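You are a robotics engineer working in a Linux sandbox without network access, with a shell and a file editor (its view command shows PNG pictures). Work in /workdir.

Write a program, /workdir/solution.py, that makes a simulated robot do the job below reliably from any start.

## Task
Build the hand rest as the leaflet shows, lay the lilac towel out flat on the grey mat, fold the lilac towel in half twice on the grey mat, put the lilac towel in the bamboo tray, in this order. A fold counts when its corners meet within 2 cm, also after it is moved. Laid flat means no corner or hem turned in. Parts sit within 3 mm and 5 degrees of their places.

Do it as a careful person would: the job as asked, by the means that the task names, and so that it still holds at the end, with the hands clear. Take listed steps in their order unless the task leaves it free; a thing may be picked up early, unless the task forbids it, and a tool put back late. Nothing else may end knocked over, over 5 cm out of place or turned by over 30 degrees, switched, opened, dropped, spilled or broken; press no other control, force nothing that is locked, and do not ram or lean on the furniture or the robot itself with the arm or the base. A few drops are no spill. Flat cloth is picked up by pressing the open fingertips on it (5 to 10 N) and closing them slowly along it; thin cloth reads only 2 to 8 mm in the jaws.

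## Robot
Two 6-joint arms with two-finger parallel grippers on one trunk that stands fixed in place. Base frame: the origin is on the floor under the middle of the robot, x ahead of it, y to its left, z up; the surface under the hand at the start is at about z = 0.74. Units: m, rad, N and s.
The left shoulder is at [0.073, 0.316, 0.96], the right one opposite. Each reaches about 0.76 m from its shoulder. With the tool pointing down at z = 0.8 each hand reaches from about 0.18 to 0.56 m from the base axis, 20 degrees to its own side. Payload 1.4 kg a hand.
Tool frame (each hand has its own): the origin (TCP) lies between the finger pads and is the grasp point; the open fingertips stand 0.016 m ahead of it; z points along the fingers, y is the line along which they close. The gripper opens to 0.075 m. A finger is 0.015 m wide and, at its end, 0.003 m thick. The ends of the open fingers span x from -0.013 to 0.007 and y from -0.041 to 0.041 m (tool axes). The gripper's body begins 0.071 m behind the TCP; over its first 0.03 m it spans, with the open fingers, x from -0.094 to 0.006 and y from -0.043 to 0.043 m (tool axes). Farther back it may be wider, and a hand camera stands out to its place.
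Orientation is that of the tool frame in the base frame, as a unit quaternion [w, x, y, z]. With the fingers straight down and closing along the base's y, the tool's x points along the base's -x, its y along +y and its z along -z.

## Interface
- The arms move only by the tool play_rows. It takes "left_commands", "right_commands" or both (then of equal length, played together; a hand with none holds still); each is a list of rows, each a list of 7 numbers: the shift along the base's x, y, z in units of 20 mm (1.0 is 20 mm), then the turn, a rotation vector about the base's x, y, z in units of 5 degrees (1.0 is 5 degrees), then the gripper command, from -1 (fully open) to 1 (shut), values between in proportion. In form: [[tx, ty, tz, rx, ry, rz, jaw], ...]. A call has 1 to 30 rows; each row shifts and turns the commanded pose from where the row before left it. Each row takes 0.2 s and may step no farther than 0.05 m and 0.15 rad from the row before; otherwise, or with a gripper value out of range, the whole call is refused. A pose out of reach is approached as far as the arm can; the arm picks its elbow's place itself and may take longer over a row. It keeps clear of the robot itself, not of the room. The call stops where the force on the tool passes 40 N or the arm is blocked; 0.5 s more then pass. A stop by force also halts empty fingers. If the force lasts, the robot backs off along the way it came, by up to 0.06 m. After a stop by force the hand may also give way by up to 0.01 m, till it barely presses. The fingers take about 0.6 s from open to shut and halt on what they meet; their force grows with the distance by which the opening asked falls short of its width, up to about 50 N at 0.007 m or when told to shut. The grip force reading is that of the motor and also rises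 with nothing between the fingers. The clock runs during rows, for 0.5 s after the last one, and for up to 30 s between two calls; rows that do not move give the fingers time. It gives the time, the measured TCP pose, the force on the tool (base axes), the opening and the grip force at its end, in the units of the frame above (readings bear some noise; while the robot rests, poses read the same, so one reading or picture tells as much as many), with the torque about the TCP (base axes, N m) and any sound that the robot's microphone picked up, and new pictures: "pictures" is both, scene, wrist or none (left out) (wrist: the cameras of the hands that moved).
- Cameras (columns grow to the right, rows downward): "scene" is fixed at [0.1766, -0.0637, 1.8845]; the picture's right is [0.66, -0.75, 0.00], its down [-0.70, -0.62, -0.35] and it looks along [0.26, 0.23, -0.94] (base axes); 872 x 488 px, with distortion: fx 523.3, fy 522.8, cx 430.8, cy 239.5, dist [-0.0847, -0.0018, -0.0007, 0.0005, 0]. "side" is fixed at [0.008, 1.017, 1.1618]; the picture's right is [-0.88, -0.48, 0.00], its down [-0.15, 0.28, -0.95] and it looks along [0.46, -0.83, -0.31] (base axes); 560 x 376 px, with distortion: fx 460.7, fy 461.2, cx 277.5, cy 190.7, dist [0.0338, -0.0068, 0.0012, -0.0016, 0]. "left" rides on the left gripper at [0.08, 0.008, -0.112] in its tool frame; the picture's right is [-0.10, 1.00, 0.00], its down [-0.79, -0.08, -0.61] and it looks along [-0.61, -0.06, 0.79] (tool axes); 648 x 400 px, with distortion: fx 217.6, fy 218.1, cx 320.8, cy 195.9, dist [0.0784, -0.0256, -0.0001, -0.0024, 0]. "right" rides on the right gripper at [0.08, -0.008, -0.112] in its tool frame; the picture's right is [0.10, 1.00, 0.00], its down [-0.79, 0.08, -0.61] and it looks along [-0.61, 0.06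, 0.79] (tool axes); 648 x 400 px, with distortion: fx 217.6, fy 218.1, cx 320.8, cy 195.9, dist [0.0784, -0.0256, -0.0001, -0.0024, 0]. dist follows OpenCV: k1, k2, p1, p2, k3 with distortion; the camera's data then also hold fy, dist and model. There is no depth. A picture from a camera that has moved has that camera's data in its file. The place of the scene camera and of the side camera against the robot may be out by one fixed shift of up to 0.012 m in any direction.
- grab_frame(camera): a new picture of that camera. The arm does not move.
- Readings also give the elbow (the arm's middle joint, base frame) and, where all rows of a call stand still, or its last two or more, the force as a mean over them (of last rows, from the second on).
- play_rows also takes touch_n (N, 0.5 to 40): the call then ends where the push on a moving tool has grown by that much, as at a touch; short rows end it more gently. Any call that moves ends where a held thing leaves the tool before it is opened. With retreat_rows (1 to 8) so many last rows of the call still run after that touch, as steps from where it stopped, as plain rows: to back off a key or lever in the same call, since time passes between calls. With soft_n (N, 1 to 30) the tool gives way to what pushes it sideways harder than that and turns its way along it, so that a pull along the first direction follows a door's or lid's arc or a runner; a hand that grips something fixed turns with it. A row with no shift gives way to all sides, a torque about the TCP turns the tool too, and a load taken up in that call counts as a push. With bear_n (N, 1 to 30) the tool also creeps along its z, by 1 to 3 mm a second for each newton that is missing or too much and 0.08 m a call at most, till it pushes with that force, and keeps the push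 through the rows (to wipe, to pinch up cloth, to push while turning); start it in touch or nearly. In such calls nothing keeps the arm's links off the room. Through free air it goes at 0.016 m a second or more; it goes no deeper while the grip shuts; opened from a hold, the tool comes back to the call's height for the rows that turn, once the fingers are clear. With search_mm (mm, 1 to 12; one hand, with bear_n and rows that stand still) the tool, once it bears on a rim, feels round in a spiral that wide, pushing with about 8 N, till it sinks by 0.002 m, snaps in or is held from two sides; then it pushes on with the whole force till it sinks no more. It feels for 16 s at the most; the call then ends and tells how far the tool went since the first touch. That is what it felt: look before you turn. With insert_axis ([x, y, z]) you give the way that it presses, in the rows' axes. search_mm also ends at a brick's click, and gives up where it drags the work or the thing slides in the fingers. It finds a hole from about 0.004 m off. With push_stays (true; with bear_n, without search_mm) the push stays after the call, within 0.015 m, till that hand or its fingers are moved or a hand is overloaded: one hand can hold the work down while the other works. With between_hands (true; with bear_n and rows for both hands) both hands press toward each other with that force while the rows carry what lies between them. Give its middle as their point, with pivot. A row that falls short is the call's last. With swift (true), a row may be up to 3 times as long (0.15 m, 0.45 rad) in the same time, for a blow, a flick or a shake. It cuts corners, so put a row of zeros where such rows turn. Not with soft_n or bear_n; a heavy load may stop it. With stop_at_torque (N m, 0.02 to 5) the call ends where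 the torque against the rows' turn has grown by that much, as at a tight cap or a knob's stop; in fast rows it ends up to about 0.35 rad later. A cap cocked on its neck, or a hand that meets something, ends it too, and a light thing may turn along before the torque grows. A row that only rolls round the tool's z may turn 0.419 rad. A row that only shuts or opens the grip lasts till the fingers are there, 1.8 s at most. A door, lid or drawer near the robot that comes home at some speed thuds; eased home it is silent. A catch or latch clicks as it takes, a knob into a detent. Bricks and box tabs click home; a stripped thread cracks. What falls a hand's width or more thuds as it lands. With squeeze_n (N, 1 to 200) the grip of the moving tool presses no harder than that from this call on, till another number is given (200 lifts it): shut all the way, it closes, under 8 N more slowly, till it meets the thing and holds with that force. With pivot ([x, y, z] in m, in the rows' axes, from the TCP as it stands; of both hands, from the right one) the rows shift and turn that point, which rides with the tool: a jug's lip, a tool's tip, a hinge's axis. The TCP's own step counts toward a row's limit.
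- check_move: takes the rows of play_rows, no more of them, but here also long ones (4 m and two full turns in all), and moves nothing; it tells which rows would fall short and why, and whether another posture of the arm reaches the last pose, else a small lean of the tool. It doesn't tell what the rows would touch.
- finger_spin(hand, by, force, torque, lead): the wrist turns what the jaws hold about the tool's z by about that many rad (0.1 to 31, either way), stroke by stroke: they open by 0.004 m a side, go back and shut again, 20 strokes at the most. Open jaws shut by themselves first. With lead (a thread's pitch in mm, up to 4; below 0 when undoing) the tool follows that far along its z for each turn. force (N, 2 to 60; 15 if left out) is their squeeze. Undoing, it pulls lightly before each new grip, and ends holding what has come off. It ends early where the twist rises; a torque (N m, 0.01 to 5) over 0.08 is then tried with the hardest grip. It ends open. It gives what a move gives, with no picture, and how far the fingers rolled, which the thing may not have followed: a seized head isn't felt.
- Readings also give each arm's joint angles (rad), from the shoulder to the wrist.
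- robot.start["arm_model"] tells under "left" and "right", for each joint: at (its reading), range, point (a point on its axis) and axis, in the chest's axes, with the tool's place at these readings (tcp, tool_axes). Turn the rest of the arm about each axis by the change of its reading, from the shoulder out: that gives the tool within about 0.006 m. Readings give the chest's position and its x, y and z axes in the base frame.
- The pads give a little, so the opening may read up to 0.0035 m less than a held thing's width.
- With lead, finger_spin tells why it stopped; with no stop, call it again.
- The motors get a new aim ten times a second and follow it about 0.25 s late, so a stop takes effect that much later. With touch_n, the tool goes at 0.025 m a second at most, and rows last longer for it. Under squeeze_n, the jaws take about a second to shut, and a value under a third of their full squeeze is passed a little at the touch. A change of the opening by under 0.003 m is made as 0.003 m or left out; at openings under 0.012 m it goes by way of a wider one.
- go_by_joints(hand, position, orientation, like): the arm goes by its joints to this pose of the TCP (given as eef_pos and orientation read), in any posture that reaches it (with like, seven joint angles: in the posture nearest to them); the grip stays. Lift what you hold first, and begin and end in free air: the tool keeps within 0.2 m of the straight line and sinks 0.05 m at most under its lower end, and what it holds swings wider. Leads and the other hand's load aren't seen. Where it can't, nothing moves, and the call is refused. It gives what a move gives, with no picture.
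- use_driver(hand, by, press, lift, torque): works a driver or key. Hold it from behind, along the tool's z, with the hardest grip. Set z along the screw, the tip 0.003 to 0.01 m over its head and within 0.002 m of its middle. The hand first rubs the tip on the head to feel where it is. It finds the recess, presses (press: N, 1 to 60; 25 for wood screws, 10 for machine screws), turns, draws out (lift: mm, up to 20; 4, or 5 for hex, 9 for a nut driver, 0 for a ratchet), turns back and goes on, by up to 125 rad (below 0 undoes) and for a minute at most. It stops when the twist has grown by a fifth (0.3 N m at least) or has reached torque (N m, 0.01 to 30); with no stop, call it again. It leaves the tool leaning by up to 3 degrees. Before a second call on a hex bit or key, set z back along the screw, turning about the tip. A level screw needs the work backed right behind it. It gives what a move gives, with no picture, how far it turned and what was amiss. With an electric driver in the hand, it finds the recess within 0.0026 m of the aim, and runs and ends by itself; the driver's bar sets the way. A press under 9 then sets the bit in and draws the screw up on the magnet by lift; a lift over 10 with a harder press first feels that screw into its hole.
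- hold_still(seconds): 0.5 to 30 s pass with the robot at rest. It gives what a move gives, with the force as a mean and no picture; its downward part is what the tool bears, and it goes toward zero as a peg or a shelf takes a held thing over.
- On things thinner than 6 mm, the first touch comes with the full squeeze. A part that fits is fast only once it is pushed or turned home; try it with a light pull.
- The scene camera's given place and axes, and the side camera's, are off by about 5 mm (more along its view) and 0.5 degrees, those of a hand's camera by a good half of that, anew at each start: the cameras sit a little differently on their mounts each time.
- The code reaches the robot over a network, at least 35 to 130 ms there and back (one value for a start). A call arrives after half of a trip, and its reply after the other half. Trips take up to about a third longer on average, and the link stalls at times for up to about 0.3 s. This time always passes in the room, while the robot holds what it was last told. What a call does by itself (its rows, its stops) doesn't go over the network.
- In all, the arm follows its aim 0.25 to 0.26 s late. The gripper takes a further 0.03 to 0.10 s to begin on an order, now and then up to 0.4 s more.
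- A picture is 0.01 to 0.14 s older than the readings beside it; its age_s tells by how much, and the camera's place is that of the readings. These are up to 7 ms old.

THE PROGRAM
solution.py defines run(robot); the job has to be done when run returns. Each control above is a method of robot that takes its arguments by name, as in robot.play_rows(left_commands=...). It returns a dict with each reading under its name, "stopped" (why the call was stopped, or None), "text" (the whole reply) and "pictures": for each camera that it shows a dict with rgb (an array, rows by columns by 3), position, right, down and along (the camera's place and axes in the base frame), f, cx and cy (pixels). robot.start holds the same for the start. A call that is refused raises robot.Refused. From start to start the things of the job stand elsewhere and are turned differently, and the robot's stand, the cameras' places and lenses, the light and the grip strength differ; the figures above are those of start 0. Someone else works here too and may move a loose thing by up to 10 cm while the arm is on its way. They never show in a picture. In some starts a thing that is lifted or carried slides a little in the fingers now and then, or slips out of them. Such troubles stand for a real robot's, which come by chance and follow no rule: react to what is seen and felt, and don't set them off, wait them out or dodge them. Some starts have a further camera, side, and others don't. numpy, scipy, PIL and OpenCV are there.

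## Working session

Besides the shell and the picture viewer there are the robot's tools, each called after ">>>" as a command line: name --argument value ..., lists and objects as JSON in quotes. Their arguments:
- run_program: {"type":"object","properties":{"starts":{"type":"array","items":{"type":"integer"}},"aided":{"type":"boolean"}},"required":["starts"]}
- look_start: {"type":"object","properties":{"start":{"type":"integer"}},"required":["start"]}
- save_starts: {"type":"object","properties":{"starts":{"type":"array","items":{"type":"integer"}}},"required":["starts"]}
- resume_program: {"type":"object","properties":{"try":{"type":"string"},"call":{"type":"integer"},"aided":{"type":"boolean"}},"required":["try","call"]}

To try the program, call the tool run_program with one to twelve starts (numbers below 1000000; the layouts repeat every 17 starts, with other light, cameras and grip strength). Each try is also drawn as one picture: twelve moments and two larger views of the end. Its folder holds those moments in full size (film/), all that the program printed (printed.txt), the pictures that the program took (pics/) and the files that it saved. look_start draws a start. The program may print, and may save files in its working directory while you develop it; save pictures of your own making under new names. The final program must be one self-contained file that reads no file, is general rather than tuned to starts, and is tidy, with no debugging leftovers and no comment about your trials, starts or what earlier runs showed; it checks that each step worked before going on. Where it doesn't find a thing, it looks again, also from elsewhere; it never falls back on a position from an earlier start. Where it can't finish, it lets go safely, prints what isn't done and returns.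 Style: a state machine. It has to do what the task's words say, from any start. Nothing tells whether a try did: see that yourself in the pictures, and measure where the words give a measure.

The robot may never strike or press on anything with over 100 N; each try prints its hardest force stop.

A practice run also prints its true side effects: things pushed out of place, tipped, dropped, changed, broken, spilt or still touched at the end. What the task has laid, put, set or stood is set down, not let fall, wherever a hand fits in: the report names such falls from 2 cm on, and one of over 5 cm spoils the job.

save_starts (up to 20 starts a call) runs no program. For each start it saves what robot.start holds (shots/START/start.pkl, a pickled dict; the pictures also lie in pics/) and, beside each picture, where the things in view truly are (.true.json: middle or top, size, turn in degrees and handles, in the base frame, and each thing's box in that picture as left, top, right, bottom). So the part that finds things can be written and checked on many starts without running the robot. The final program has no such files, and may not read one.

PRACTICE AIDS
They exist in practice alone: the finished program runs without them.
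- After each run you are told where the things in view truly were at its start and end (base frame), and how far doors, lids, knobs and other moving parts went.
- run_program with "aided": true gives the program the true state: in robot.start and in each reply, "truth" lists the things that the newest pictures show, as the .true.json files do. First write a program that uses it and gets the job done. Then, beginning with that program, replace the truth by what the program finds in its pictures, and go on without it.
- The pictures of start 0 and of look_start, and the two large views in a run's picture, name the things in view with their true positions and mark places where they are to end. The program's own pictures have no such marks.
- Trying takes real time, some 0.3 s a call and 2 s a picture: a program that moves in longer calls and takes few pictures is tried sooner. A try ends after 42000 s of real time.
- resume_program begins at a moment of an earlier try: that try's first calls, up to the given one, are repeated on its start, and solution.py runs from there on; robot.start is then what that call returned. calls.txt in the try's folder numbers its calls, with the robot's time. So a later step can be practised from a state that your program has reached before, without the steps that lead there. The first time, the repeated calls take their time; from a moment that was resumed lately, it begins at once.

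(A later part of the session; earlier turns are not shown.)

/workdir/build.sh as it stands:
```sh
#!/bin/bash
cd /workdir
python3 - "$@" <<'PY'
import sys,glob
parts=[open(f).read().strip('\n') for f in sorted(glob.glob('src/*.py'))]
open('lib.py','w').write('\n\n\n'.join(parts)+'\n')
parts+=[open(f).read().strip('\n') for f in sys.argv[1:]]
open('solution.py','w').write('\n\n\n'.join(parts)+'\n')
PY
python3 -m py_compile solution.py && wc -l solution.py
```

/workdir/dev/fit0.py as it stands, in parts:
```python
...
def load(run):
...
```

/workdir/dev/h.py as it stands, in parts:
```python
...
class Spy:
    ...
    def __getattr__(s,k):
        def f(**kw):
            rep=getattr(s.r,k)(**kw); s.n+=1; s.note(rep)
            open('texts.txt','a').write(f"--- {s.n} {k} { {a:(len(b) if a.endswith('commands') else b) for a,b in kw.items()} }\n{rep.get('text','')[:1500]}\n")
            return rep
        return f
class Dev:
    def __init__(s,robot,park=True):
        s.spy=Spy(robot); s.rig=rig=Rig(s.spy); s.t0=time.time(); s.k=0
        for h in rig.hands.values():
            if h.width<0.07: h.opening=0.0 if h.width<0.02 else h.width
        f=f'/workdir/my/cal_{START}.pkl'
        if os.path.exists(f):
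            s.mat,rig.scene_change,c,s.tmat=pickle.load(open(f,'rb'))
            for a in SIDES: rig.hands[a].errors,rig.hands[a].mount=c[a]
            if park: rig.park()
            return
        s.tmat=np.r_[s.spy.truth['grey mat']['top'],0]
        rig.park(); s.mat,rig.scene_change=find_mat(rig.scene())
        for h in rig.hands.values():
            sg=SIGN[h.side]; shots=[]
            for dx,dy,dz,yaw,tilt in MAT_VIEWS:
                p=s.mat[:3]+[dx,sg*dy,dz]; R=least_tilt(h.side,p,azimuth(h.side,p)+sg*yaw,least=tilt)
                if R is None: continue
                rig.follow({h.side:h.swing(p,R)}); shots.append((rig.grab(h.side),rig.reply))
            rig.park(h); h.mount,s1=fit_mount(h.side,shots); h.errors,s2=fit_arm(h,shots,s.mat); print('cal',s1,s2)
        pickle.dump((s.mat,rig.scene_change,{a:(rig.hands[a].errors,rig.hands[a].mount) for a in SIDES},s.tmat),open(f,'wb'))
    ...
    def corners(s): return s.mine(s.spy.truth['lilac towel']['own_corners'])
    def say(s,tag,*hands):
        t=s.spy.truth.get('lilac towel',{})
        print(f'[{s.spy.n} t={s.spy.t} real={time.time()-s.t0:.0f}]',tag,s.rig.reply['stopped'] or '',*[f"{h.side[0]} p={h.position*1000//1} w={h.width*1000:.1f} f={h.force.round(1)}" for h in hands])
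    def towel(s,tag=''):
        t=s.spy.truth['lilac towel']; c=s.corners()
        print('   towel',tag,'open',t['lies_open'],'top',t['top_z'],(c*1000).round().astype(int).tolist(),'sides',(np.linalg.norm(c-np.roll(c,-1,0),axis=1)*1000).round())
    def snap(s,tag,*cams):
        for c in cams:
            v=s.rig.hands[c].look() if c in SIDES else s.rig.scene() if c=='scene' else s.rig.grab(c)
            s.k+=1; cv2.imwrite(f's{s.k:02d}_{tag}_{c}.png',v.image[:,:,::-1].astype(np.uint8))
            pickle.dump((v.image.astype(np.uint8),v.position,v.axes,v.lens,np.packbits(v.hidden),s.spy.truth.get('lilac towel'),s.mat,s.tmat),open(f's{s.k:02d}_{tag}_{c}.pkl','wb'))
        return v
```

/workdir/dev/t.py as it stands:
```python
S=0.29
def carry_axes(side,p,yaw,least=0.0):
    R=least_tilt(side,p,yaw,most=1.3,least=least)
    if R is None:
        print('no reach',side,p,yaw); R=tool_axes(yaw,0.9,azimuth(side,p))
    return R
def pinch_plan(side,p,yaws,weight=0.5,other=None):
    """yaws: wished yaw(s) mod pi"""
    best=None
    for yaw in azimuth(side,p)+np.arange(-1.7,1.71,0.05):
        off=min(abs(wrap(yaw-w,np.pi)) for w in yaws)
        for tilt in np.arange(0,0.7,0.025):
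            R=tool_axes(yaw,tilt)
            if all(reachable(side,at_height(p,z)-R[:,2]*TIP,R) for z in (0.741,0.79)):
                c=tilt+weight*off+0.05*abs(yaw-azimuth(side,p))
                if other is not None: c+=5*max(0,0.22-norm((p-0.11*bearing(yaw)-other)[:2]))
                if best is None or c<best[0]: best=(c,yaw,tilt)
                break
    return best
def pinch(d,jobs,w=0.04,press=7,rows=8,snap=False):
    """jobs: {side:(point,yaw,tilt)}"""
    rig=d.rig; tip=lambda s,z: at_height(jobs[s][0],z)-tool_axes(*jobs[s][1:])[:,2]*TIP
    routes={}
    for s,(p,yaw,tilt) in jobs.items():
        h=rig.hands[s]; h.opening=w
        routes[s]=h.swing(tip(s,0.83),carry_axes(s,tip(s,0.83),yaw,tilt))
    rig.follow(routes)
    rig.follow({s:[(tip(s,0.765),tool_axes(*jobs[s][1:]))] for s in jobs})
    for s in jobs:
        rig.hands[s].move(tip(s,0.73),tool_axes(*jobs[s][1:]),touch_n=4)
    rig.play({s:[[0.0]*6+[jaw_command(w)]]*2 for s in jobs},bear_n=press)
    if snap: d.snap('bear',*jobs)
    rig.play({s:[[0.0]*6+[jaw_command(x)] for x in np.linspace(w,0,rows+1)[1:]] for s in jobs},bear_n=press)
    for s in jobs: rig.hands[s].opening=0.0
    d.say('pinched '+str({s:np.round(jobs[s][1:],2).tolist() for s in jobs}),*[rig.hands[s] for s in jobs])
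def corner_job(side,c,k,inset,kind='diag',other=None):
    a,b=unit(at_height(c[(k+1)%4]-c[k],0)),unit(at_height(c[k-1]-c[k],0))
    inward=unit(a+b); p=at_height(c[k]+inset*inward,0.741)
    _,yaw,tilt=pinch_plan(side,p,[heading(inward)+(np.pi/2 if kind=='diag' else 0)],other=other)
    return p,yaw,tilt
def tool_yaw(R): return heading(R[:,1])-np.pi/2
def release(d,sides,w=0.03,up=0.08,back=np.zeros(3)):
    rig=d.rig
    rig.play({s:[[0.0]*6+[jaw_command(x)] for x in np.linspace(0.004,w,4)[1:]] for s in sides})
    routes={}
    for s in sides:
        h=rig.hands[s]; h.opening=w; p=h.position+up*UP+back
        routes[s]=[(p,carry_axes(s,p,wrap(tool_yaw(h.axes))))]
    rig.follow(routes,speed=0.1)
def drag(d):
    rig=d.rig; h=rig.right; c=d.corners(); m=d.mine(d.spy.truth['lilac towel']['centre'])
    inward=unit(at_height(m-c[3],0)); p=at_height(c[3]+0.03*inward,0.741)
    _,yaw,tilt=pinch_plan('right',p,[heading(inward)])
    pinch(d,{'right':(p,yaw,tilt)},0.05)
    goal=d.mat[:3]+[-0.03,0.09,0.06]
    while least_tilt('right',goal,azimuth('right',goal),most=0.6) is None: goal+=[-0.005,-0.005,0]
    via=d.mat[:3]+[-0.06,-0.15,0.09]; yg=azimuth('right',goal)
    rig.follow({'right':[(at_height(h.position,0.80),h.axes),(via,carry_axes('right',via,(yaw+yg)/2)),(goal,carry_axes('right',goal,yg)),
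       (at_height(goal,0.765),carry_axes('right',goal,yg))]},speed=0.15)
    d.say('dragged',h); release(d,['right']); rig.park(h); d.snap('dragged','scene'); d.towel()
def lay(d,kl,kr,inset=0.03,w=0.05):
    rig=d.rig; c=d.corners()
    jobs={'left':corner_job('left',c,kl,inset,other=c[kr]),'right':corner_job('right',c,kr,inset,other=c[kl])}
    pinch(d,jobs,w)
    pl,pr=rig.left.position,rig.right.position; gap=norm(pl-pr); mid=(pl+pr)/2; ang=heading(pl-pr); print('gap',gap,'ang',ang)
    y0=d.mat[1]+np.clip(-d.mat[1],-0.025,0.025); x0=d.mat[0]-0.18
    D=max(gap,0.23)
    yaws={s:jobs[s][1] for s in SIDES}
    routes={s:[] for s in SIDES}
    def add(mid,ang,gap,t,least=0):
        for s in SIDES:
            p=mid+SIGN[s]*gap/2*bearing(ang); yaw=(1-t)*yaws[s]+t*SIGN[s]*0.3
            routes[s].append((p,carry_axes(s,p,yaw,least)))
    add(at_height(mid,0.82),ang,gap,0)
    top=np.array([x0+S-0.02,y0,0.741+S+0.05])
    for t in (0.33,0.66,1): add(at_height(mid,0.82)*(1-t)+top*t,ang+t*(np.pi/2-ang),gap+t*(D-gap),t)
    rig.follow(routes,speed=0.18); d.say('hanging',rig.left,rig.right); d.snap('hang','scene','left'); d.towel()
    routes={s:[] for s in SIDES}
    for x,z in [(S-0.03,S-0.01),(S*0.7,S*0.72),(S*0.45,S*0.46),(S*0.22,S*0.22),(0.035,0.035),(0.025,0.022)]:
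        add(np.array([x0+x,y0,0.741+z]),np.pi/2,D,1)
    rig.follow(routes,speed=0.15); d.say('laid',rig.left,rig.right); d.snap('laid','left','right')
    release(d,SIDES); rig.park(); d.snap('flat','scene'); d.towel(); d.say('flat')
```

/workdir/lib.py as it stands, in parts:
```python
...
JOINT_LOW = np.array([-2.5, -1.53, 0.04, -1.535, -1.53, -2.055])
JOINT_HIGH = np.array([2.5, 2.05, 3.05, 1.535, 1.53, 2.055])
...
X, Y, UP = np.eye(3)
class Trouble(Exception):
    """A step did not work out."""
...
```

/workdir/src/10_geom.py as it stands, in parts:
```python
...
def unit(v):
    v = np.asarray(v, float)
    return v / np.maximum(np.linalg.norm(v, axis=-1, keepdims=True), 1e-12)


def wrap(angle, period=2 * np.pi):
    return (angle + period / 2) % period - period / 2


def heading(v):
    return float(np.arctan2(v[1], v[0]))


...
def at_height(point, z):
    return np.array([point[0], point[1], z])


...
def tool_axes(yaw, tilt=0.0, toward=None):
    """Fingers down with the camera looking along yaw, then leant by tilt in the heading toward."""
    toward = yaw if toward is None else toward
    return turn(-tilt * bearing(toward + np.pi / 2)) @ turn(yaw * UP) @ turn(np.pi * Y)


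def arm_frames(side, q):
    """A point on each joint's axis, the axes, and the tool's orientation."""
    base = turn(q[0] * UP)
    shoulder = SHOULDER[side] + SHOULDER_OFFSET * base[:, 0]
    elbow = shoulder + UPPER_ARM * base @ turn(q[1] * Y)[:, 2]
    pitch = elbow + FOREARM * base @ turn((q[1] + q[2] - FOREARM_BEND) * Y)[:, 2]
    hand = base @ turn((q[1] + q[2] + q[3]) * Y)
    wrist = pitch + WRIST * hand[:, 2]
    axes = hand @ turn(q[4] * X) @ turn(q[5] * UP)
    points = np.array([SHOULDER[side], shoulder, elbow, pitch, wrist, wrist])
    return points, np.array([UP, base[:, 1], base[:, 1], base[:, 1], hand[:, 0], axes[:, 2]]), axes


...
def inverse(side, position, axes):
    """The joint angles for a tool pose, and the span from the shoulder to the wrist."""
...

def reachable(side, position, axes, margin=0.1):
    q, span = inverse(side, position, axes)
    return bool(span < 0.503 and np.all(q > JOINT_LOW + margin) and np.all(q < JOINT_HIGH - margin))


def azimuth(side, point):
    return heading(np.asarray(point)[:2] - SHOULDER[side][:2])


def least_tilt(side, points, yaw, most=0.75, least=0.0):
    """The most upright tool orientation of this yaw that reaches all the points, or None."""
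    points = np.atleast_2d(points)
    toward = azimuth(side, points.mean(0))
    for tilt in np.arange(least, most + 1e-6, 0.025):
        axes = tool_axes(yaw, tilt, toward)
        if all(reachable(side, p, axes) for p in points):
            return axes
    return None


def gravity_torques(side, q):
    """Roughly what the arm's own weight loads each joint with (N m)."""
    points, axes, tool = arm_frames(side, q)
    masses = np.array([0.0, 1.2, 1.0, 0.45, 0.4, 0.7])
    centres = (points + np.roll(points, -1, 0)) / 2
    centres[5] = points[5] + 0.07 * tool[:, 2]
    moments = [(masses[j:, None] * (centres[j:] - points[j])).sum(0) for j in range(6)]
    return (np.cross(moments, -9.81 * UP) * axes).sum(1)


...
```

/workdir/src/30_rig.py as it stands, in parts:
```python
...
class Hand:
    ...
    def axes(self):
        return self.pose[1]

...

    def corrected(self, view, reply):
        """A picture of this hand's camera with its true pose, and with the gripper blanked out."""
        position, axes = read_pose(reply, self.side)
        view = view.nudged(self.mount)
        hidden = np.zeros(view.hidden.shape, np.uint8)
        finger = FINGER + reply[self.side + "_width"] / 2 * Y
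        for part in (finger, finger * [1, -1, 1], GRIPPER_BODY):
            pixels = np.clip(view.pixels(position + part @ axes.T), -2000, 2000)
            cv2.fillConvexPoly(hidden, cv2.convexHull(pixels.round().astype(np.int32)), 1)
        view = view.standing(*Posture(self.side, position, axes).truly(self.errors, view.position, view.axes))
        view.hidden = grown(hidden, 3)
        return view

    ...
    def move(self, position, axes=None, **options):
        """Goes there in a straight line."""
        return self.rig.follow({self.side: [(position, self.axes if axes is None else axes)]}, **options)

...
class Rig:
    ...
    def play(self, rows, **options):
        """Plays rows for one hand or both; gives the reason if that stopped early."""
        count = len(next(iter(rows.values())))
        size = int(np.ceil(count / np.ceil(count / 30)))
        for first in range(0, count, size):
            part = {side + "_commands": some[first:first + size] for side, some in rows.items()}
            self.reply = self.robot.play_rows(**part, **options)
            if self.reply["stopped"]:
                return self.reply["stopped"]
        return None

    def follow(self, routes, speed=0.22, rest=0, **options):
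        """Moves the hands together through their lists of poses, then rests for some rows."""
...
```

>>> run_program --starts '[4,7,3,12]' --aided true

```text
start 4: the program ran to its end; ended at 57 s after 27 calls; force stops 0; side effects: none; picture: runs/007_start4/film.png
truly, at the start (base frame, m): hand rest foot middle [0.438, 0.254, 0.749], turned 3.0 degrees; wrist cushion middle [0.497, 0.426, 0.76], turned 62.0 degrees; gold post middle [0.285, 0.263, 0.772], turned -144.0 degrees; gold post middle [0.32, 0.411, 0.772], turned -6.0 degrees; gold post middle [0.262, 0.48, 0.772], turned 33.0 degrees; lilac towel middle [0.353, -0.375, 0.76], its own corners [[0.427, -0.286, 0.743], [0.387, -0.411, 0.743], [0.424, -0.462, 0.746], [0.212, -0.331, 0.751]], 34% lying open; grey mat top [0.412, 0.0, 0.741], turned -90.0 degrees; tray top [0.577, -0.33, 0.745], turned -90.0 degrees; leaflet middle [0.74, 0.274, 0.873], turned -83.0 degrees
truly, at the end (base frame, m): hand rest foot middle [0.438, 0.254, 0.749], turned 3.0 degrees; wrist cushion middle [0.497, 0.426, 0.76], turned 62.0 degrees; gold post middle [0.285, 0.263, 0.772], turned -144.0 degrees; gold post middle [0.32, 0.411, 0.772], turned -6.0 degrees; gold post middle [0.262, 0.48, 0.772], turned 33.0 degrees; lilac towel middle [0.47, -0.034, 0.754], its own corners [[0.484, -0.026, 0.745], [0.484, -0.207, 0.746], [0.332, -0.087, 0.744], [0.458, 0.174, 0.754]], 50% lying open; grey mat top [0.412, 0.0, 0.741], turned -90.0 degrees; tray top [0.577, -0.33, 0.745], turned -90.0 degrees
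   towel  open 0.34 top 0.794 [[404, -295, 743], [364, -420, 743], [401, -471, 746], [189, -341, 751]] sides [131.  63. 249. 220.]
[6 t=14.3 real=23] pinched {'right': [-0.3, 0.0]}  r p=[ 215. -350.  758.] w=3.4 f=[ 0.4 -0.1  8. ]
[7 t=18.9 real=42] dragged  r p=[359.  69. 804.] w=3.1 f=[-0.8 -0.8  0.9]
   towel  open 0.39 top 0.79 [[467, -31, 744], [435, -164, 754], [296, -64, 746], [343, 170, 744]] sides [137. 171. 239. 236.]
[17 t=46.9 real=97] pinched {'left': [-1.18, 0.0], 'right': [0.42, 0.0]}  l p=[394.  49. 782.] w=0.0 f=[0.1 0.  0.4] r p=[ 421. -130.  761.] w=8.1 f=[-1.3  1.6  7.8]
gap 0.18196962821959553 ang 1.7193214039181786
[18 t=48.9 real=104] hanging  l p=[418.  69. 893.] w=0.0 f=[-2.7  1.3 -1.3] r p=[ 444. -133.  900.] w=7.6 f=[-3.2 -1.6 -1.5]
   towel  open 0.42 top 0.902 [[465, -40, 744], [449, -140, 875], [288, -69, 744], [416, 178, 750]] sides [166. 219. 279. 223.]
[21 t=50.0 real=110] laid  l p=[423.  75. 908.] w=0.0 f=[-1.2  0.4 -1.2] r p=[ 450. -130.  928.] w=7.6 f=[ 4.   2.6 -0.4]
   towel  open 0.5 top 0.78 [[461, -35, 745], [461, -216, 746], [309, -96, 744], [434, 165, 754]] sides [181. 194. 290. 202.]
[27 t=57.0 real=121] flat

start 7: the program ran to its end; ended at 70 s after 27 calls; force stops 0; side effects: none; picture: runs/007_start7/film.png
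truly, at the start (base frame, m): hand rest foot middle [0.443, 0.247, 0.749], turned -165.0 degrees; wrist cushion middle [0.509, 0.427, 0.76], turned 13.0 degrees; gold post middle [0.282, 0.334, 0.772], turned 173.0 degrees; gold post middle [0.312, 0.422, 0.772], turned 31.0 degrees; gold post middle [0.301, 0.253, 0.772], turned -93.0 degrees; lilac towel middle [0.416, -0.357, 0.761], its own corners [[0.507, -0.294, 0.743], [0.453, -0.402, 0.743], [0.451, -0.466, 0.748], [0.314, -0.263, 0.75]], 32% lying open; grey mat top [0.462, 0.0, 0.741], turned -90.0 degrees; tray top [0.627, -0.33, 0.745], turned -90.0 degrees
truly, at the end (base frame, m): hand rest foot middle [0.443, 0.247, 0.749], turned -165.0 degrees; wrist cushion middle [0.509, 0.427, 0.76], turned 13.0 degrees; gold post middle [0.282, 0.334, 0.772], turned 173.0 degrees; gold post middle [0.312, 0.422, 0.772], turned 31.0 degrees; gold post middle [0.301, 0.253, 0.772], turned -93.0 degrees; lilac towel middle [0.418, 0.0, 0.748], its own corners [[0.571, -0.144, 0.744], [0.306, -0.114, 0.744], [0.284, 0.082, 0.744], [0.501, 0.13, 0.744]], 85% lying open; grey mat top [0.462, 0.0, 0.741], turned -90.0 degrees; tray top [0.627, -0.33, 0.745], turned -90.0 degrees
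   towel  open 0.32 top 0.801 [[514, -295, 743], [459, -403, 743], [457, -467, 748], [321, -263, 750]] sides [121.  64. 245. 196.]
[6 t=19.4 real=40] pinched {'right': [-0.74, 0.0]}  r p=[ 337. -285.  755.] w=6.1 f=[ 0.4 -1.   8.4]
[7 t=23.8 real=56] dragged  r p=[444.  87. 767.] w=3.8 f=[ 0.2 -0.8  2.8]
   towel  open 0.71 top 0.776 [[569, -100, 744], [486, -266, 743], [273, -76, 745], [481, 135, 744]] sides [185. 286. 296. 251.]
[17 t=49.2 real=99] pinched {'left': [-1.55, 0.0], 'right': [0.2, 0.0]} stopped in row 7 (left hand): the held thing left the tool; the commanded pose is now the measured one l p=[307. -75. 761.] w=10.1 f=[-0.5  0.8  7.6] r p=[ 478. -234.  757.] w=6.3 f=[0.4 0.7 8.1]
gap 0.23381473509088055 ang 2.3946656248143032
[18 t=53.5 real=117] hanging  l p=[ 559.  114. 1077.] w=4.2 f=[-1.2 -0.8 -1.3] r p=[ 561. -117. 1079.] w=6.3 f=[-1.7  0.1 -1.2]
   towel  open 0.16 top 1.094 [[591, -160, 839], [576, -110, 1056], [575, 93, 1058], [537, 128, 807]] sides [223. 203. 256. 294.]
[21 t=58.0 real=136] laid  l p=[321. 112. 766.] w=4.2 f=[ 1.  -1.9  5.6] r p=[ 318. -112.  764.] w=6.3 f=[ 2.1  0.8 -0.3]
   towel  open 0.85 top 0.786 [[579, -146, 744], [314, -114, 744], [293, 82, 744], [510, 129, 744]] sides [267. 197. 222. 283.]
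[27 t=70.0 real=168] flat

start 3: the program ran to its end; ended at 69 s after 28 calls; force stops 0; side effects: none; picture: runs/007_start3/film.png
truly, at the start (base frame, m): hand rest foot middle [0.641, 0.435, 0.749], turned 78.0 degrees; wrist cushion middle [0.494, 0.513, 0.76], turned 64.0 degrees; gold post middle [0.383, 0.397, 0.772], turned -6.0 degrees; gold post middle [0.342, 0.414, 0.772], turned 12.0 degrees; gold post middle [0.388, 0.564, 0.772], turned -144.0 degrees; lilac towel middle [0.442, -0.239, 0.759], its own corners [[0.511, -0.144, 0.743], [0.48, -0.274, 0.743], [0.515, -0.323, 0.746], [0.297, -0.2, 0.75]], 35% lying open; grey mat top [0.512, 0.1, 0.741], turned -90.0 degrees; tray top [0.677, -0.23, 0.745], turned -90.0 degrees
truly, at the end (base frame, m): hand rest foot middle [0.641, 0.435, 0.749], turned 78.0 degrees; wrist cushion middle [0.494, 0.513, 0.76], turned 64.0 degrees; gold post middle [0.383, 0.397, 0.772], turned -6.0 degrees; gold post middle [0.342, 0.414, 0.772], turned 12.0 degrees; gold post middle [0.388, 0.564, 0.772], turned -144.0 degrees; lilac towel middle [0.465, 0.05, 0.752], its own corners [[0.606, -0.079, 0.757], [0.407, -0.043, 0.751], [0.311, 0.18, 0.744], [0.568, 0.175, 0.744]], 70% lying open; grey mat top [0.512, 0.1, 0.741], turned -90.0 degrees; tray top [0.677, -0.23, 0.745], turned -90.0 degrees
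   towel  open 0.35 top 0.793 [[512, -133, 743], [481, -263, 743], [516, -312, 746], [298, -189, 750]] sides [134.  60. 250. 221.]
[6 t=15.8 real=22] pinched {'right': [-0.28, 0.0]} stopped in row 7 (right hand): the held thing left the tool; the commanded pose is now the measured one r p=[ 323. -196.  762.] w=6.3 f=[ 0.4 -0.4  8.3]
[7 t=20.3 real=36] dragged  r p=[453. 172. 769.] w=2.9 f=[-1.1 -1.6  7. ]
   towel  open 0.62 top 0.788 [[556, -34, 744], [486, -164, 744], [296, -21, 745], [458, 214, 744]] sides [148. 238. 285. 267.]
[18 t=51.2 real=101] pinched {'left': [-1.42, 0.0], 'right': [0.38, 0.0]}  l p=[328. -14. 759.] w=6.5 f=[ 0.2 -0.8  8.1] r p=[ 474. -136.  761.] w=6.7 f=[1.1 0.9 8. ]
gap 0.1902683558901056 ang 2.449948575580966
[19 t=55.5 real=120] hanging  l p=[ 598.  186. 1080.] w=3.2 f=[-3.9 -2.2 -1.1] r p=[ 603.  -20. 1077.] w=6.3 f=[-2.4  2.4 -0.6]
   towel  open 0.14 top 1.09 [[664, -63, 841], [623, -31, 1031], [603, 161, 1063], [588, 190, 818]] sides [197. 196. 247. 265.]
[22 t=60.1 real=141] laid  l p=[376. 192. 766.] w=3.0 f=[ 4.4 -4.3 13.8] r p=[373. -10. 764.] w=6.5 f=[2.2 5.5 4.3]
   towel  open 0.7 top 0.781 [[607, -68, 757], [408, -32, 751], [312, 191, 744], [569, 186, 744]] sides [202. 243. 257. 257.]
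[28 t=69.0 real=162] flat

start 12: the program ran to its end; ended at 76 s after 27 calls; force stops 0; side effects: none; picture: runs/007_start12/film.png
truly, at the start (base frame, m): hand rest foot middle [0.419, 0.344, 0.749], turned 5.0 degrees; wrist cushion middle [0.409, 0.523, 0.76], turned 23.0 degrees; gold post middle [0.406, 0.256, 0.772], turned -168.0 degrees; gold post middle [0.286, 0.349, 0.772], turned -92.0 degrees; gold post middle [0.505, 0.264, 0.772], turned 27.0 degrees; lilac towel middle [0.383, -0.278, 0.759], its own corners [[0.479, -0.212, 0.745], [0.421, -0.321, 0.743], [0.403, -0.403, 0.743], [0.287, -0.179, 0.75]], 36% lying open; grey mat top [0.462, 0.05, 0.741], turned -90.0 degrees; tray top [0.627, -0.28, 0.745], turned -90.0 degrees; bamboo tray middle [0.627, -0.28, 0.752], turned -90.0 degrees
truly, at the end (base frame, m): hand rest foot middle [0.419, 0.344, 0.749], turned 5.0 degrees; wrist cushion middle [0.409, 0.523, 0.76], turned 23.0 degrees; gold post middle [0.406, 0.256, 0.772], turned -168.0 degrees; gold post middle [0.286, 0.349, 0.772], turned -92.0 degrees; gold post middle [0.505, 0.264, 0.772], turned 27.0 degrees; lilac towel middle [0.422, 0.024, 0.748], its own corners [[0.578, -0.109, 0.745], [0.285, -0.109, 0.744], [0.262, 0.13, 0.757], [0.497, 0.11, 0.744]], 79% lying open; grey mat top [0.462, 0.05, 0.741], turned -90.0 degrees; tray top [0.627, -0.28, 0.745], turned -90.0 degrees
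   towel  open 0.36 top 0.803 [[474, -208, 745], [417, -317, 743], [400, -399, 743], [282, -176, 750]] sides [123.  84. 252. 195.]
[6 t=15.0 real=24] pinched {'right': [-0.8, 0.0]}  r p=[ 300. -195.  759.] w=3.8 f=[ 0.4 -0.4  8.3]
[7 t=19.6 real=39] dragged  r p=[426. 141. 765.] w=3.4 f=[ 0.6 -0.2  4.1]
   towel  open 0.62 top 0.784 [[540, -55, 744], [416, -213, 746], [272, -46, 745], [456, 177, 748]] sides [201. 221. 290. 247.]
[17 t=55.6 real=120] pinched {'left': [-1.56, 0.0], 'right': [0.32, 0.0]}  l p=[305. -46. 759.] w=4.2 f=[ 0.2 -1.   8. ] r p=[ 414. -182.  757.] w=6.1 f=[0.3 1.1 8.1]
gap 0.1745797934010977 ang 2.245407692919107
[18 t=59.8 real=139] hanging  l p=[ 539.  139. 1077.] w=3.4 f=[-2.5 -1.9 -2.4] r p=[ 546.  -86. 1075.] w=4.9 f=[1.8 2.1 0.8]
   towel  open 0.14 top 1.082 [[611, -131, 846], [555, -80, 1051], [551, 130, 1061], [517, 140, 800]] sides [218. 210. 263. 290.]
[21 t=64.0 real=159] laid  l p=[310. 137. 765.] w=3.4 f=[ 1.3 -1.6  5.6] r p=[306. -78. 767.] w=4.6 f=[ 0.5  1.3 -0.5]
   towel  open 0.79 top 0.774 [[572, -104, 745], [279, -106, 744], [254, 133, 757], [490, 114, 744]] sides [293. 240. 236. 234.]
[27 t=76.1 real=189] flat
```

```bash
cd /workdir && python3 dev/crop.py 6 300 runs/007_start{4,7,3,12}/s*.png; grep -A8 -- '--- 18 ' runs/007_start4/texts.txt | cut -c1-700; grep -A3 -- '--- 7 ' runs/007_start4/texts.txt | cut -c1-500
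```

```text
--- 18 play_rows {'left_commands': 16, 'right_commands': 16}
time: 48.9
left_eef_pos: [0.4439, 0.0849, 0.8962]
left_orientation: [-0.023, 0.386, 0.922, 0.011]
left_force: [-2.7, 1.3, -1.3]
left_moment: [-0.01, 0.0, 0.0]
left_width: 0.0
left_finger_force: 40.0
left_joint angles: [0.541, 1.016, 0.0, 0.658, 1.518, 1.587, -0.251]
--- 7 play_rows {'right_commands': 21}
time: 18.9
left_eef_pos: [0.1631, 0.5745, 0.979]
left_orientation: [-0.041, -0.594, 0.804, -0.003]
```

View /workdir/my/a.png

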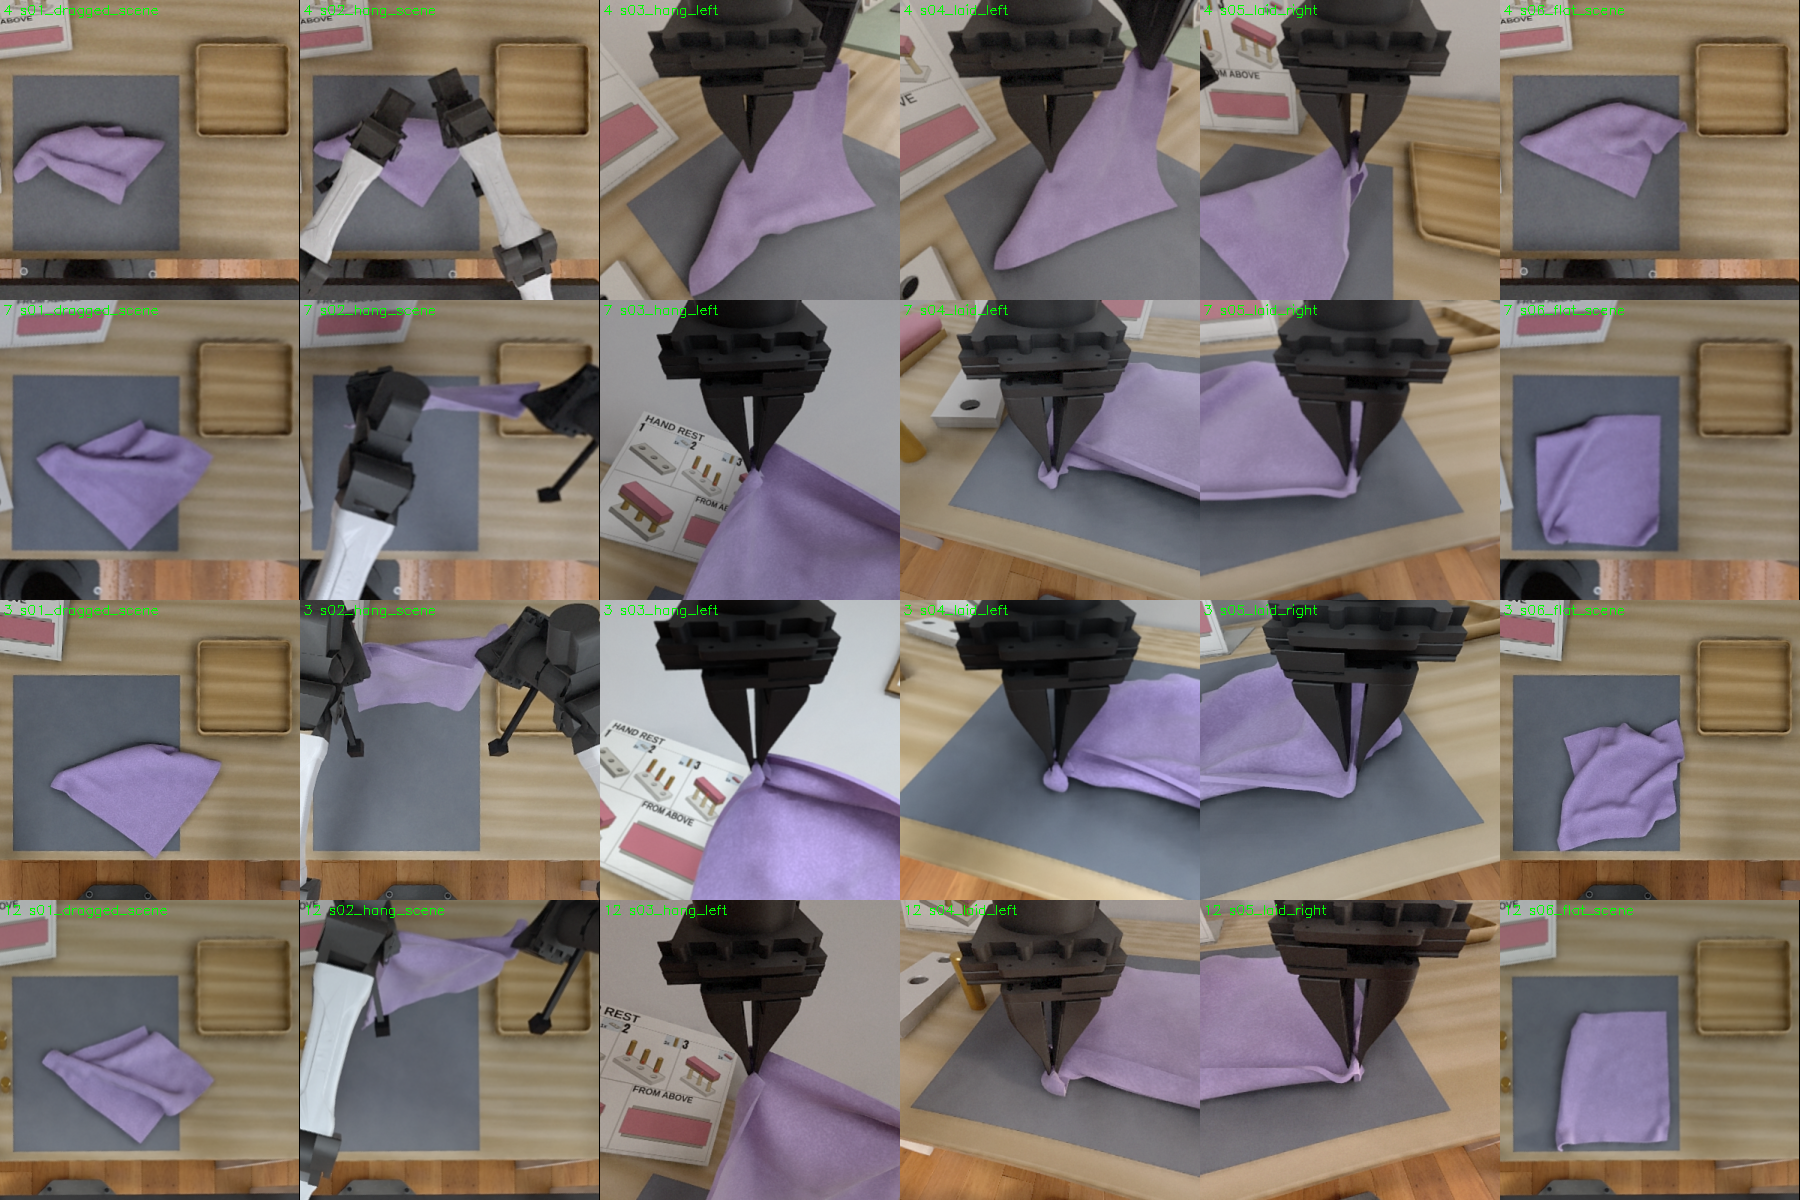

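```bash
cd /workdir && awk '/^--- /{p=0} /^--- (7|12|13|14|18) /{p=1} p' runs/007_start4/texts.txt | grep -v -E 'moment|chest|finger_force|elbow|orientation|_force|_width' | cut -c1-400; python3 -c "
import pickle,numpy as np
np.set_printoptions(precision=3,suppress=True,linewidth=200)
for k in (4,7,3):
    m,sc,c,t=pickle.load(open(f'my/cal_{k}.pkl','rb'))
    for a in c: print(k,a,np.degrees(c[a][0][:6]),c[a][0][6:9])
s=pickle.load(open('shots/4/start.pkl','rb'))
print([ (j.get('range')) for j in s['arm_model']['left']['joints']] if 'joints' in s['arm_model']['left'] else s['arm_model']['left'].keys())
"
```

```text
--- 7 play_rows {'right_commands': 21}
time: 18.9
left_eef_pos: [0.1631, 0.5745, 0.979]
left_joint angles: [-1.201, 0.318, 0.0, 1.475, 1.422, 1.609, 0.073]
right_eef_pos: [0.3824, 0.08, 0.8058]
right_joint angles: [0.873, 1.37, 0.0, 0.302, 1.414, 1.592, 0.016]
right hand out of reach, approached as far as the arm can: row 19 (row 19: the arm can't take that pose from this posture; short by 0.013 m and 0.035 rad)
right joints allow a turn about the tool's z of: [0.175, -0.175]
--- 12 play_rows {'left_commands': 27, 'right_commands': 27}
time: 32.6
left_eef_pos: [0.4252, 0.0644, 0.8727]
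left_joint angles: [0.604, 0.991, 0.0, 0.801, 1.419, 1.58, -0.276]
left hand out of reach, approached as far as the arm can: row 24 (row 24: the arm would meet the other arm; short by 0.029 m and 0.07 rad)
right_eef_pos: [0.4461, -0.1244, 0.8478]
right_joint angles: [0.431, 0.887, 0.0, 1.082, 1.196, 1.585, 0.012]
left joints allow a turn about the tool's z of: [0.0, -2.443]
right joints allow a turn about the tool's z of: [2.094, 0.0]
--- 13 play_rows {'left_commands': 4, 'right_commands': 4}
time: 33.4
left_eef_pos: [0.4248, 0.0641, 0.8718]
left_joint angles: [0.606, 0.991, 0.0, 0.803, 1.415, 1.58, -0.276]
left hand out of reach, approached as far as the arm can: row 1 (row 1: the arm would meet the other arm; short by 0.036 m and 0.087 rad)
right_eef_pos: [0.4464, -0.1243, 0.8316]
right_joint angles: [0.433, 0.906, 0.0, 1.114, 1.147, 1.588, 0.01]
left joints allow a turn about the tool's z of: [0.175, -2.443]
right joints allow a turn about the tool's z of: [2.094, 0.0]
--- 14 play_rows {'left_commands': 4, 'touch_n': 4}
time: 34.1
left_eef_pos: [0.4235, 0.061, 0.8687]
left_joint angles: [0.614, 0.99, 0.0, 0.817, 1.401, 1.581, -0.276]
left hand out of reach, approached as far as the arm can: row 1 (row 1: the arm would meet the other arm; short by 0.039 m and 0.07 rad)
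right_eef_pos: [0.4463, -0.1244, 0.8316]
right_joint angles: [0.433, 0.906, 0.0, 1.114, 1.148, 1.588, 0.01]
left joints allow a turn about the tool's z of: [0.0, -2.443]
--- 18 play_rows {'left_commands': 16, 'right_commands': 16}
time: 48.9
left_eef_pos: [0.4439, 0.0849, 0.8962]
left_joint angles: [0.541, 1.016, 0.0, 0.658, 1.518, 1.587, -0.251]
left hand out of reach, approached as far as the arm can: row 7 (row 7: joint 4 at its end (1 is at the shoulder); short by 0.012 m and 0.07 rad)
right_eef_pos: [0.4684, -0.1231, 0.9005]
right_joint angles: [0.41, 1.021, 0.0, 0.623, 1.522, 1.63, 0.206]
left joints allow a turn about the tool's z of: [1.745, -2.269]
right joints allow a turn about the tool's z of: [1.745, -0.524]
4 left [ 0.707  0.357 -0.894 -3.311  1.603 -1.026] [-0.039 -0.008 -0.   ]
4 right [-0.449 -0.593  1.087 -1.845 -1.975 -0.485] [-0.024 -0.011  0.003]
7 left [-0.203 -0.426 -0.712  2.307  0.381  1.769] [ 0.017  0.002 -0.005]
7 right [-0.195 -0.21  -0.323  2.361  0.884 -1.499] [ 0.013  0.001 -0.004]
3 left [-0.295 -0.028 -0.366 -1.442  0.008 -2.856] [-0.007  0.017 -0.002]
3 right [ 0.225  0.072 -0.147  2.235  1.426  0.962] [ 0.012  0.014 -0.   ]
dict_keys(['at', 'range', 'point', 'axis', 'slides', 'tcp', 'tool_axes'])
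```

```bash
cd /workdir && python3 - <<'E'
s=open('src/10_geom.py').read()
a=s.index('def reachable('); b=s.index('def azimuth(')
s=s[:a]+s[b:]
a=s.index('def least_tilt('); b=s.index('def gravity_torques(')
s=s[:a]+s[b:]
s=s.replace('''def arm_frames(''','''def tool_yaw(axes):
    return wrap(heading(axes[:, 1]) - np.pi / 2)


def arm_frames(''')
open('src/10_geom.py','w').write(s)
s=open('src/30_rig.py').read()
s=s.replace('''    def corrected(self, view, reply):''','''    def reaches(self, position, axes, margin=0.1):
        q, span = inverse(self.side, position - self.errors[6:9], axes)
        q -= self.errors[:6]
        return bool(span < 0.502 and np.all(q > JOINT_LOW + margin) and np.all(q < JOINT_HIGH - margin))

    def least_tilt(self, points, yaw, least=0.0, most=1.3, toward=None):
        """How far the tool must lean, outward if not told otherwise, to reach all the points; None if it can't."""
        points = np.atleast_2d(points)
        toward = azimuth(self.side, points.mean(0)) if toward is None else toward
        for tilt in np.arange(least, most + 1e-6, 0.025):
            if all(self.reaches(point, tool_axes(yaw, tilt, toward)) for point in points):
                return tilt
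        return None

    def route(self, points, yaws, least=0.0):
        """Poses at the points, each leaning outward as far as it and its neighbours need."""
        yaws = np.broadcast_to(yaws, len(points))
        tilts = [self.least_tilt(point, yaw, least) for point, yaw in zip(points, yaws)]
        if None in tilts:
            raise Trouble("the way is out of reach")
        tilts = ndimage.maximum_filter1d(tilts, 3)
        return [(point, tool_axes(yaw, tilt, azimuth(self.side, point))) for point, yaw, tilt in zip(points, yaws, tilts)]

    def corrected(self, view, reply):''')
s=s.replace('''                return self.reply["stopped"]
''','''                return self.reply["stopped"]
            if "out of reach" in self.reply["text"]:
                return "out of reach"
''')
open('src/30_rig.py','w').write(s)
s=open('dev/h.py').read()
s=s.replace("R=least_tilt(h.side,p,azimuth(h.side,p)+sg*yaw,least=tilt)\n                if R is None: continue","yw=azimuth(h.side,p)+sg*yaw; tl=h.least_tilt(p,yw,tilt,0.75)\n                if tl is None: continue\n                R=tool_axes(yw,tl,azimuth(h.side,p))")
s=s.replace("s.rig.reply['stopped'] or ''","(s.rig.reply['stopped'] or '')[:75],'OOR' if 'out of reach' in s.rig.reply['text'] else ''")
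s=s.replace("""            return rep""","""            if 'out of reach' in rep.get('text',''): print('   !!',s.n,[l[:170] for l in rep['text'].split('\\n') if 'out of reach' in l])
            return rep""")
s=s.replace("np.packbits(v.hidden),s.spy.truth.get('lilac towel'),s.mat,s.tmat)","np.packbits(v.hidden),s.spy.truth.get('lilac towel'),s.mat,s.tmat)")
open('dev/h.py','w').write(s)
s=open('dev/t.py').read()
a=s.index('def carry_axes'); b=s.index('def pinch_plan')
s=s[:a]+'''def carry_axes(h,p,yaw,least=0.0):
    t=h.least_tilt(p,yaw,least)
    if t is None:
        print('no reach',h.side,p,yaw); t=0.9
    return tool_axes(yaw,t,azimuth(h.side,p))
'''+s[b:]
s=s.replace("def pinch_plan(side,p,yaws,weight=0.5,other=None):","def pinch_plan(h,p,yaws,weight=0.5,other=None):\n    side=h.side").replace("reachable(side,at_height","h.reaches(at_height")
s=s.replace("carry_axes(s,","carry_axes(rig.hands[s],").replace("carry_axes('right',","carry_axes(h,").replace("pinch_plan('right',","pinch_plan(h,")
s=s.replace("def corner_job(side,","def corner_job(h,").replace("pinch_plan(side,p,[heading","pinch_plan(h,p,[heading").replace("corner_job('left',","corner_job(rig.left,").replace("corner_job('right',","corner_job(rig.right,")
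s=s.replace("least_tilt('right',goal,azimuth('right',goal),most=0.6)","h.least_tilt(goal,azimuth('right',goal),most=0.6)").replace("def tool_yaw(R): return heading(R[:,1])-np.pi/2\n","")
open('dev/t.py','w').write(s)
E
cat > dev/e3.py <<'E'
def run(robot):
    d=Dev(robot,park=False); rig=d.rig; h=rig.right; d.snap('0','scene')
    for name,kind,centre,w in [('a20','diag',0.005,0.03),('x10','cross',0.012,0.03),('a30','diag',0.010,0.04),('x15','cross',0.018,0.04),('a40','diag',0.022,0.035)]:
        c=d.corners(); inward=unit([-1,1,0.]); p=at_height(c[0]+centre*inward,0.741)
        _,yaw,tilt=pinch_plan(h,p,[heading(inward)+(np.pi/2 if kind=='diag' else 0)],weight=2)
        pinch(d,{'right':(p,yaw,tilt)},w,snap=True)
        p0,R0=h.pose; d.snap(name+'shut','right'); c1=d.corners()[0]
        q=p0+[-0.03,0.01,0.05]; h.move(q,carry_axes(h,q,yaw,tilt),speed=0.1); d.snap(name+'up','right')
        print('  ',name,'w',h.width,'corner in tool: shut',((c1-p0)@R0*1000).round(),'lifted',((d.corners()[0]-h.position)@h.axes*1000).round())
        h.move(p0+0.006*UP,R0,speed=0.1); release(d,['right']); d.snap(name+'rel','right'); d.towel()
E
cat > dev/zoom.py <<'E'
import sys,cv2,numpy as np,os
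# usage: zoom.py cols size half files...  wrist pictures round the fingertips, upright
cols=int(sys.argv[1]); W=int(sys.argv[2]); H=int(sys.argv[3]); ims=[]
for f in sys.argv[4:]:
    im=cv2.imread(f); cx,cy=324,178
    im=np.ascontiguousarray(im[max(cy-H,0):cy+H,cx-H:cx+H][::-1,::-1]); im=cv2.resize(im,(W,W),interpolation=cv2.INTER_CUBIC)
    g=np.log(0.45)/np.log(im.mean()/255); im=(255*(im/255)**min(g,1)).astype(np.uint8)
    cv2.putText(im,f.split('/')[-2].split('_')[0]+' '+os.path.basename(f)[:-4],(3,14),0,0.45,(0,255,0),1); ims.append(im)
while len(ims)%cols: ims.append(np.zeros((W,W,3),np.uint8))
cv2.imwrite('/workdir/my/a.png',np.vstack([np.hstack(ims[i:i+cols]) for i in range(0,len(ims),cols)]))
E
./build.sh dev/h.py dev/t.py dev/e3.py
```

```text
787 solution.py
```

>>> resume_program --try "007_start12" --call 27 --aided true

```text
start 12: the program ran to its end; ended at 168 s after 66 calls; force stops 0; side effects: none; picture: runs/008_start12/film.png
truly, at the start (base frame, m): hand rest foot middle [0.419, 0.344, 0.749], turned 5.0 degrees; wrist cushion middle [0.409, 0.523, 0.76], turned 23.0 degrees; gold post middle [0.406, 0.256, 0.772], turned -168.0 degrees; gold post middle [0.286, 0.349, 0.772], turned -92.0 degrees; gold post middle [0.505, 0.264, 0.772], turned 27.0 degrees; lilac towel middle [0.383, -0.278, 0.759], its own corners [[0.479, -0.212, 0.745], [0.421, -0.321, 0.743], [0.403, -0.403, 0.743], [0.287, -0.179, 0.75]], 36% lying open; grey mat top [0.462, 0.05, 0.741], turned -90.0 degrees; tray top [0.627, -0.28, 0.745], turned -90.0 degrees; bamboo tray middle [0.627, -0.28, 0.752], turned -90.0 degrees
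truly, at the end (base frame, m): hand rest foot middle [0.419, 0.344, 0.749], turned 5.0 degrees; wrist cushion middle [0.409, 0.523, 0.76], turned 23.0 degrees; gold post middle [0.406, 0.256, 0.772], turned -168.0 degrees; gold post middle [0.286, 0.349, 0.772], turned -92.0 degrees; gold post middle [0.505, 0.264, 0.772], turned 27.0 degrees; lilac towel middle [0.437, 0.02, 0.748], its own corners [[0.612, -0.089, 0.755], [0.328, -0.128, 0.746], [0.266, 0.128, 0.753], [0.497, 0.11, 0.744]], 77% lying open; grey mat top [0.462, 0.05, 0.741], turned -90.0 degrees; tray top [0.627, -0.28, 0.745], turned -90.0 degrees; bamboo tray middle [0.627, -0.28, 0.752], turned -90.0 degrees
[7 t=92.6 real=32] pinched {'right': [0.77, 0.28]}   r p=[ 562. -101.  759.] w=2.7 f=[-1.3  0.2  8.1]
   a20 w 0.0023 corner in tool: shut [-0.  6. 14.] lifted [-2.  0. 16.]
   towel  open 0.8 top 0.775 [[572, -102, 754], [283, -109, 746], [254, 132, 757], [490, 114, 744]] sides [289. 243. 236. 232.]
[20 t=109.1 real=64] pinched {'right': [-0.76, 0.4]}   r p=[563. -90. 759.] w=3.0 f=[-1.7  0.6  8.4]
   x10 w 0.003 corner in tool: shut [-15.  -1.   9.] lifted [-18.   0.  13.]
   towel  open 0.78 top 0.774 [[577, -98, 764], [292, -113, 746], [254, 133, 756], [490, 114, 744]] sides [286. 249. 236. 231.]
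[33 t=126.3 real=98] pinched {'right': [0.79, 0.3]}   r p=[564. -87. 761.] w=4.2 f=[-2.4 -0.1  8.8]
   a30 w 0.0034 corner in tool: shut [-3.  5.  4.] lifted [-3.  0.  6.]
   towel  open 0.79 top 0.772 [[589, -100, 750], [305, -117, 746], [257, 135, 753], [490, 114, 744]] sides [284. 256. 233. 236.]
[46 t=144.7 real=135] pinched {'right': [-0.76, 0.58]}   r p=[574. -87. 758.] w=4.2 f=[-1.8  1.6  8.5]
   x15 w 0.0038 corner in tool: shut [-18.   1.   2.] lifted [-20.  -1.   7.]
   towel  open 0.77 top 0.771 [[596, -95, 766], [320, -125, 746], [256, 133, 752], [490, 114, 744]] sides [278. 265. 234. 236.]
[59 t=161.7 real=174] pinched {'right': [0.8, 0.35]}   r p=[577. -81. 761.] w=3.4 f=[-2.  -0.8  8.2]
   a40 w 0.003 corner in tool: shut [ 1.  1. 19.] lifted [-1. -2. 23.]
   towel  open 0.77 top 0.772 [[606, -84, 755], [322, -125, 746], [258, 131, 753], [490, 114, 744]] sides [287. 263. 232. 230.]
```

```bash
cd /workdir && python3 dev/zoom.py 8 235 70 runs/008_start12/s*_right.png
```

```text
(no output)
```

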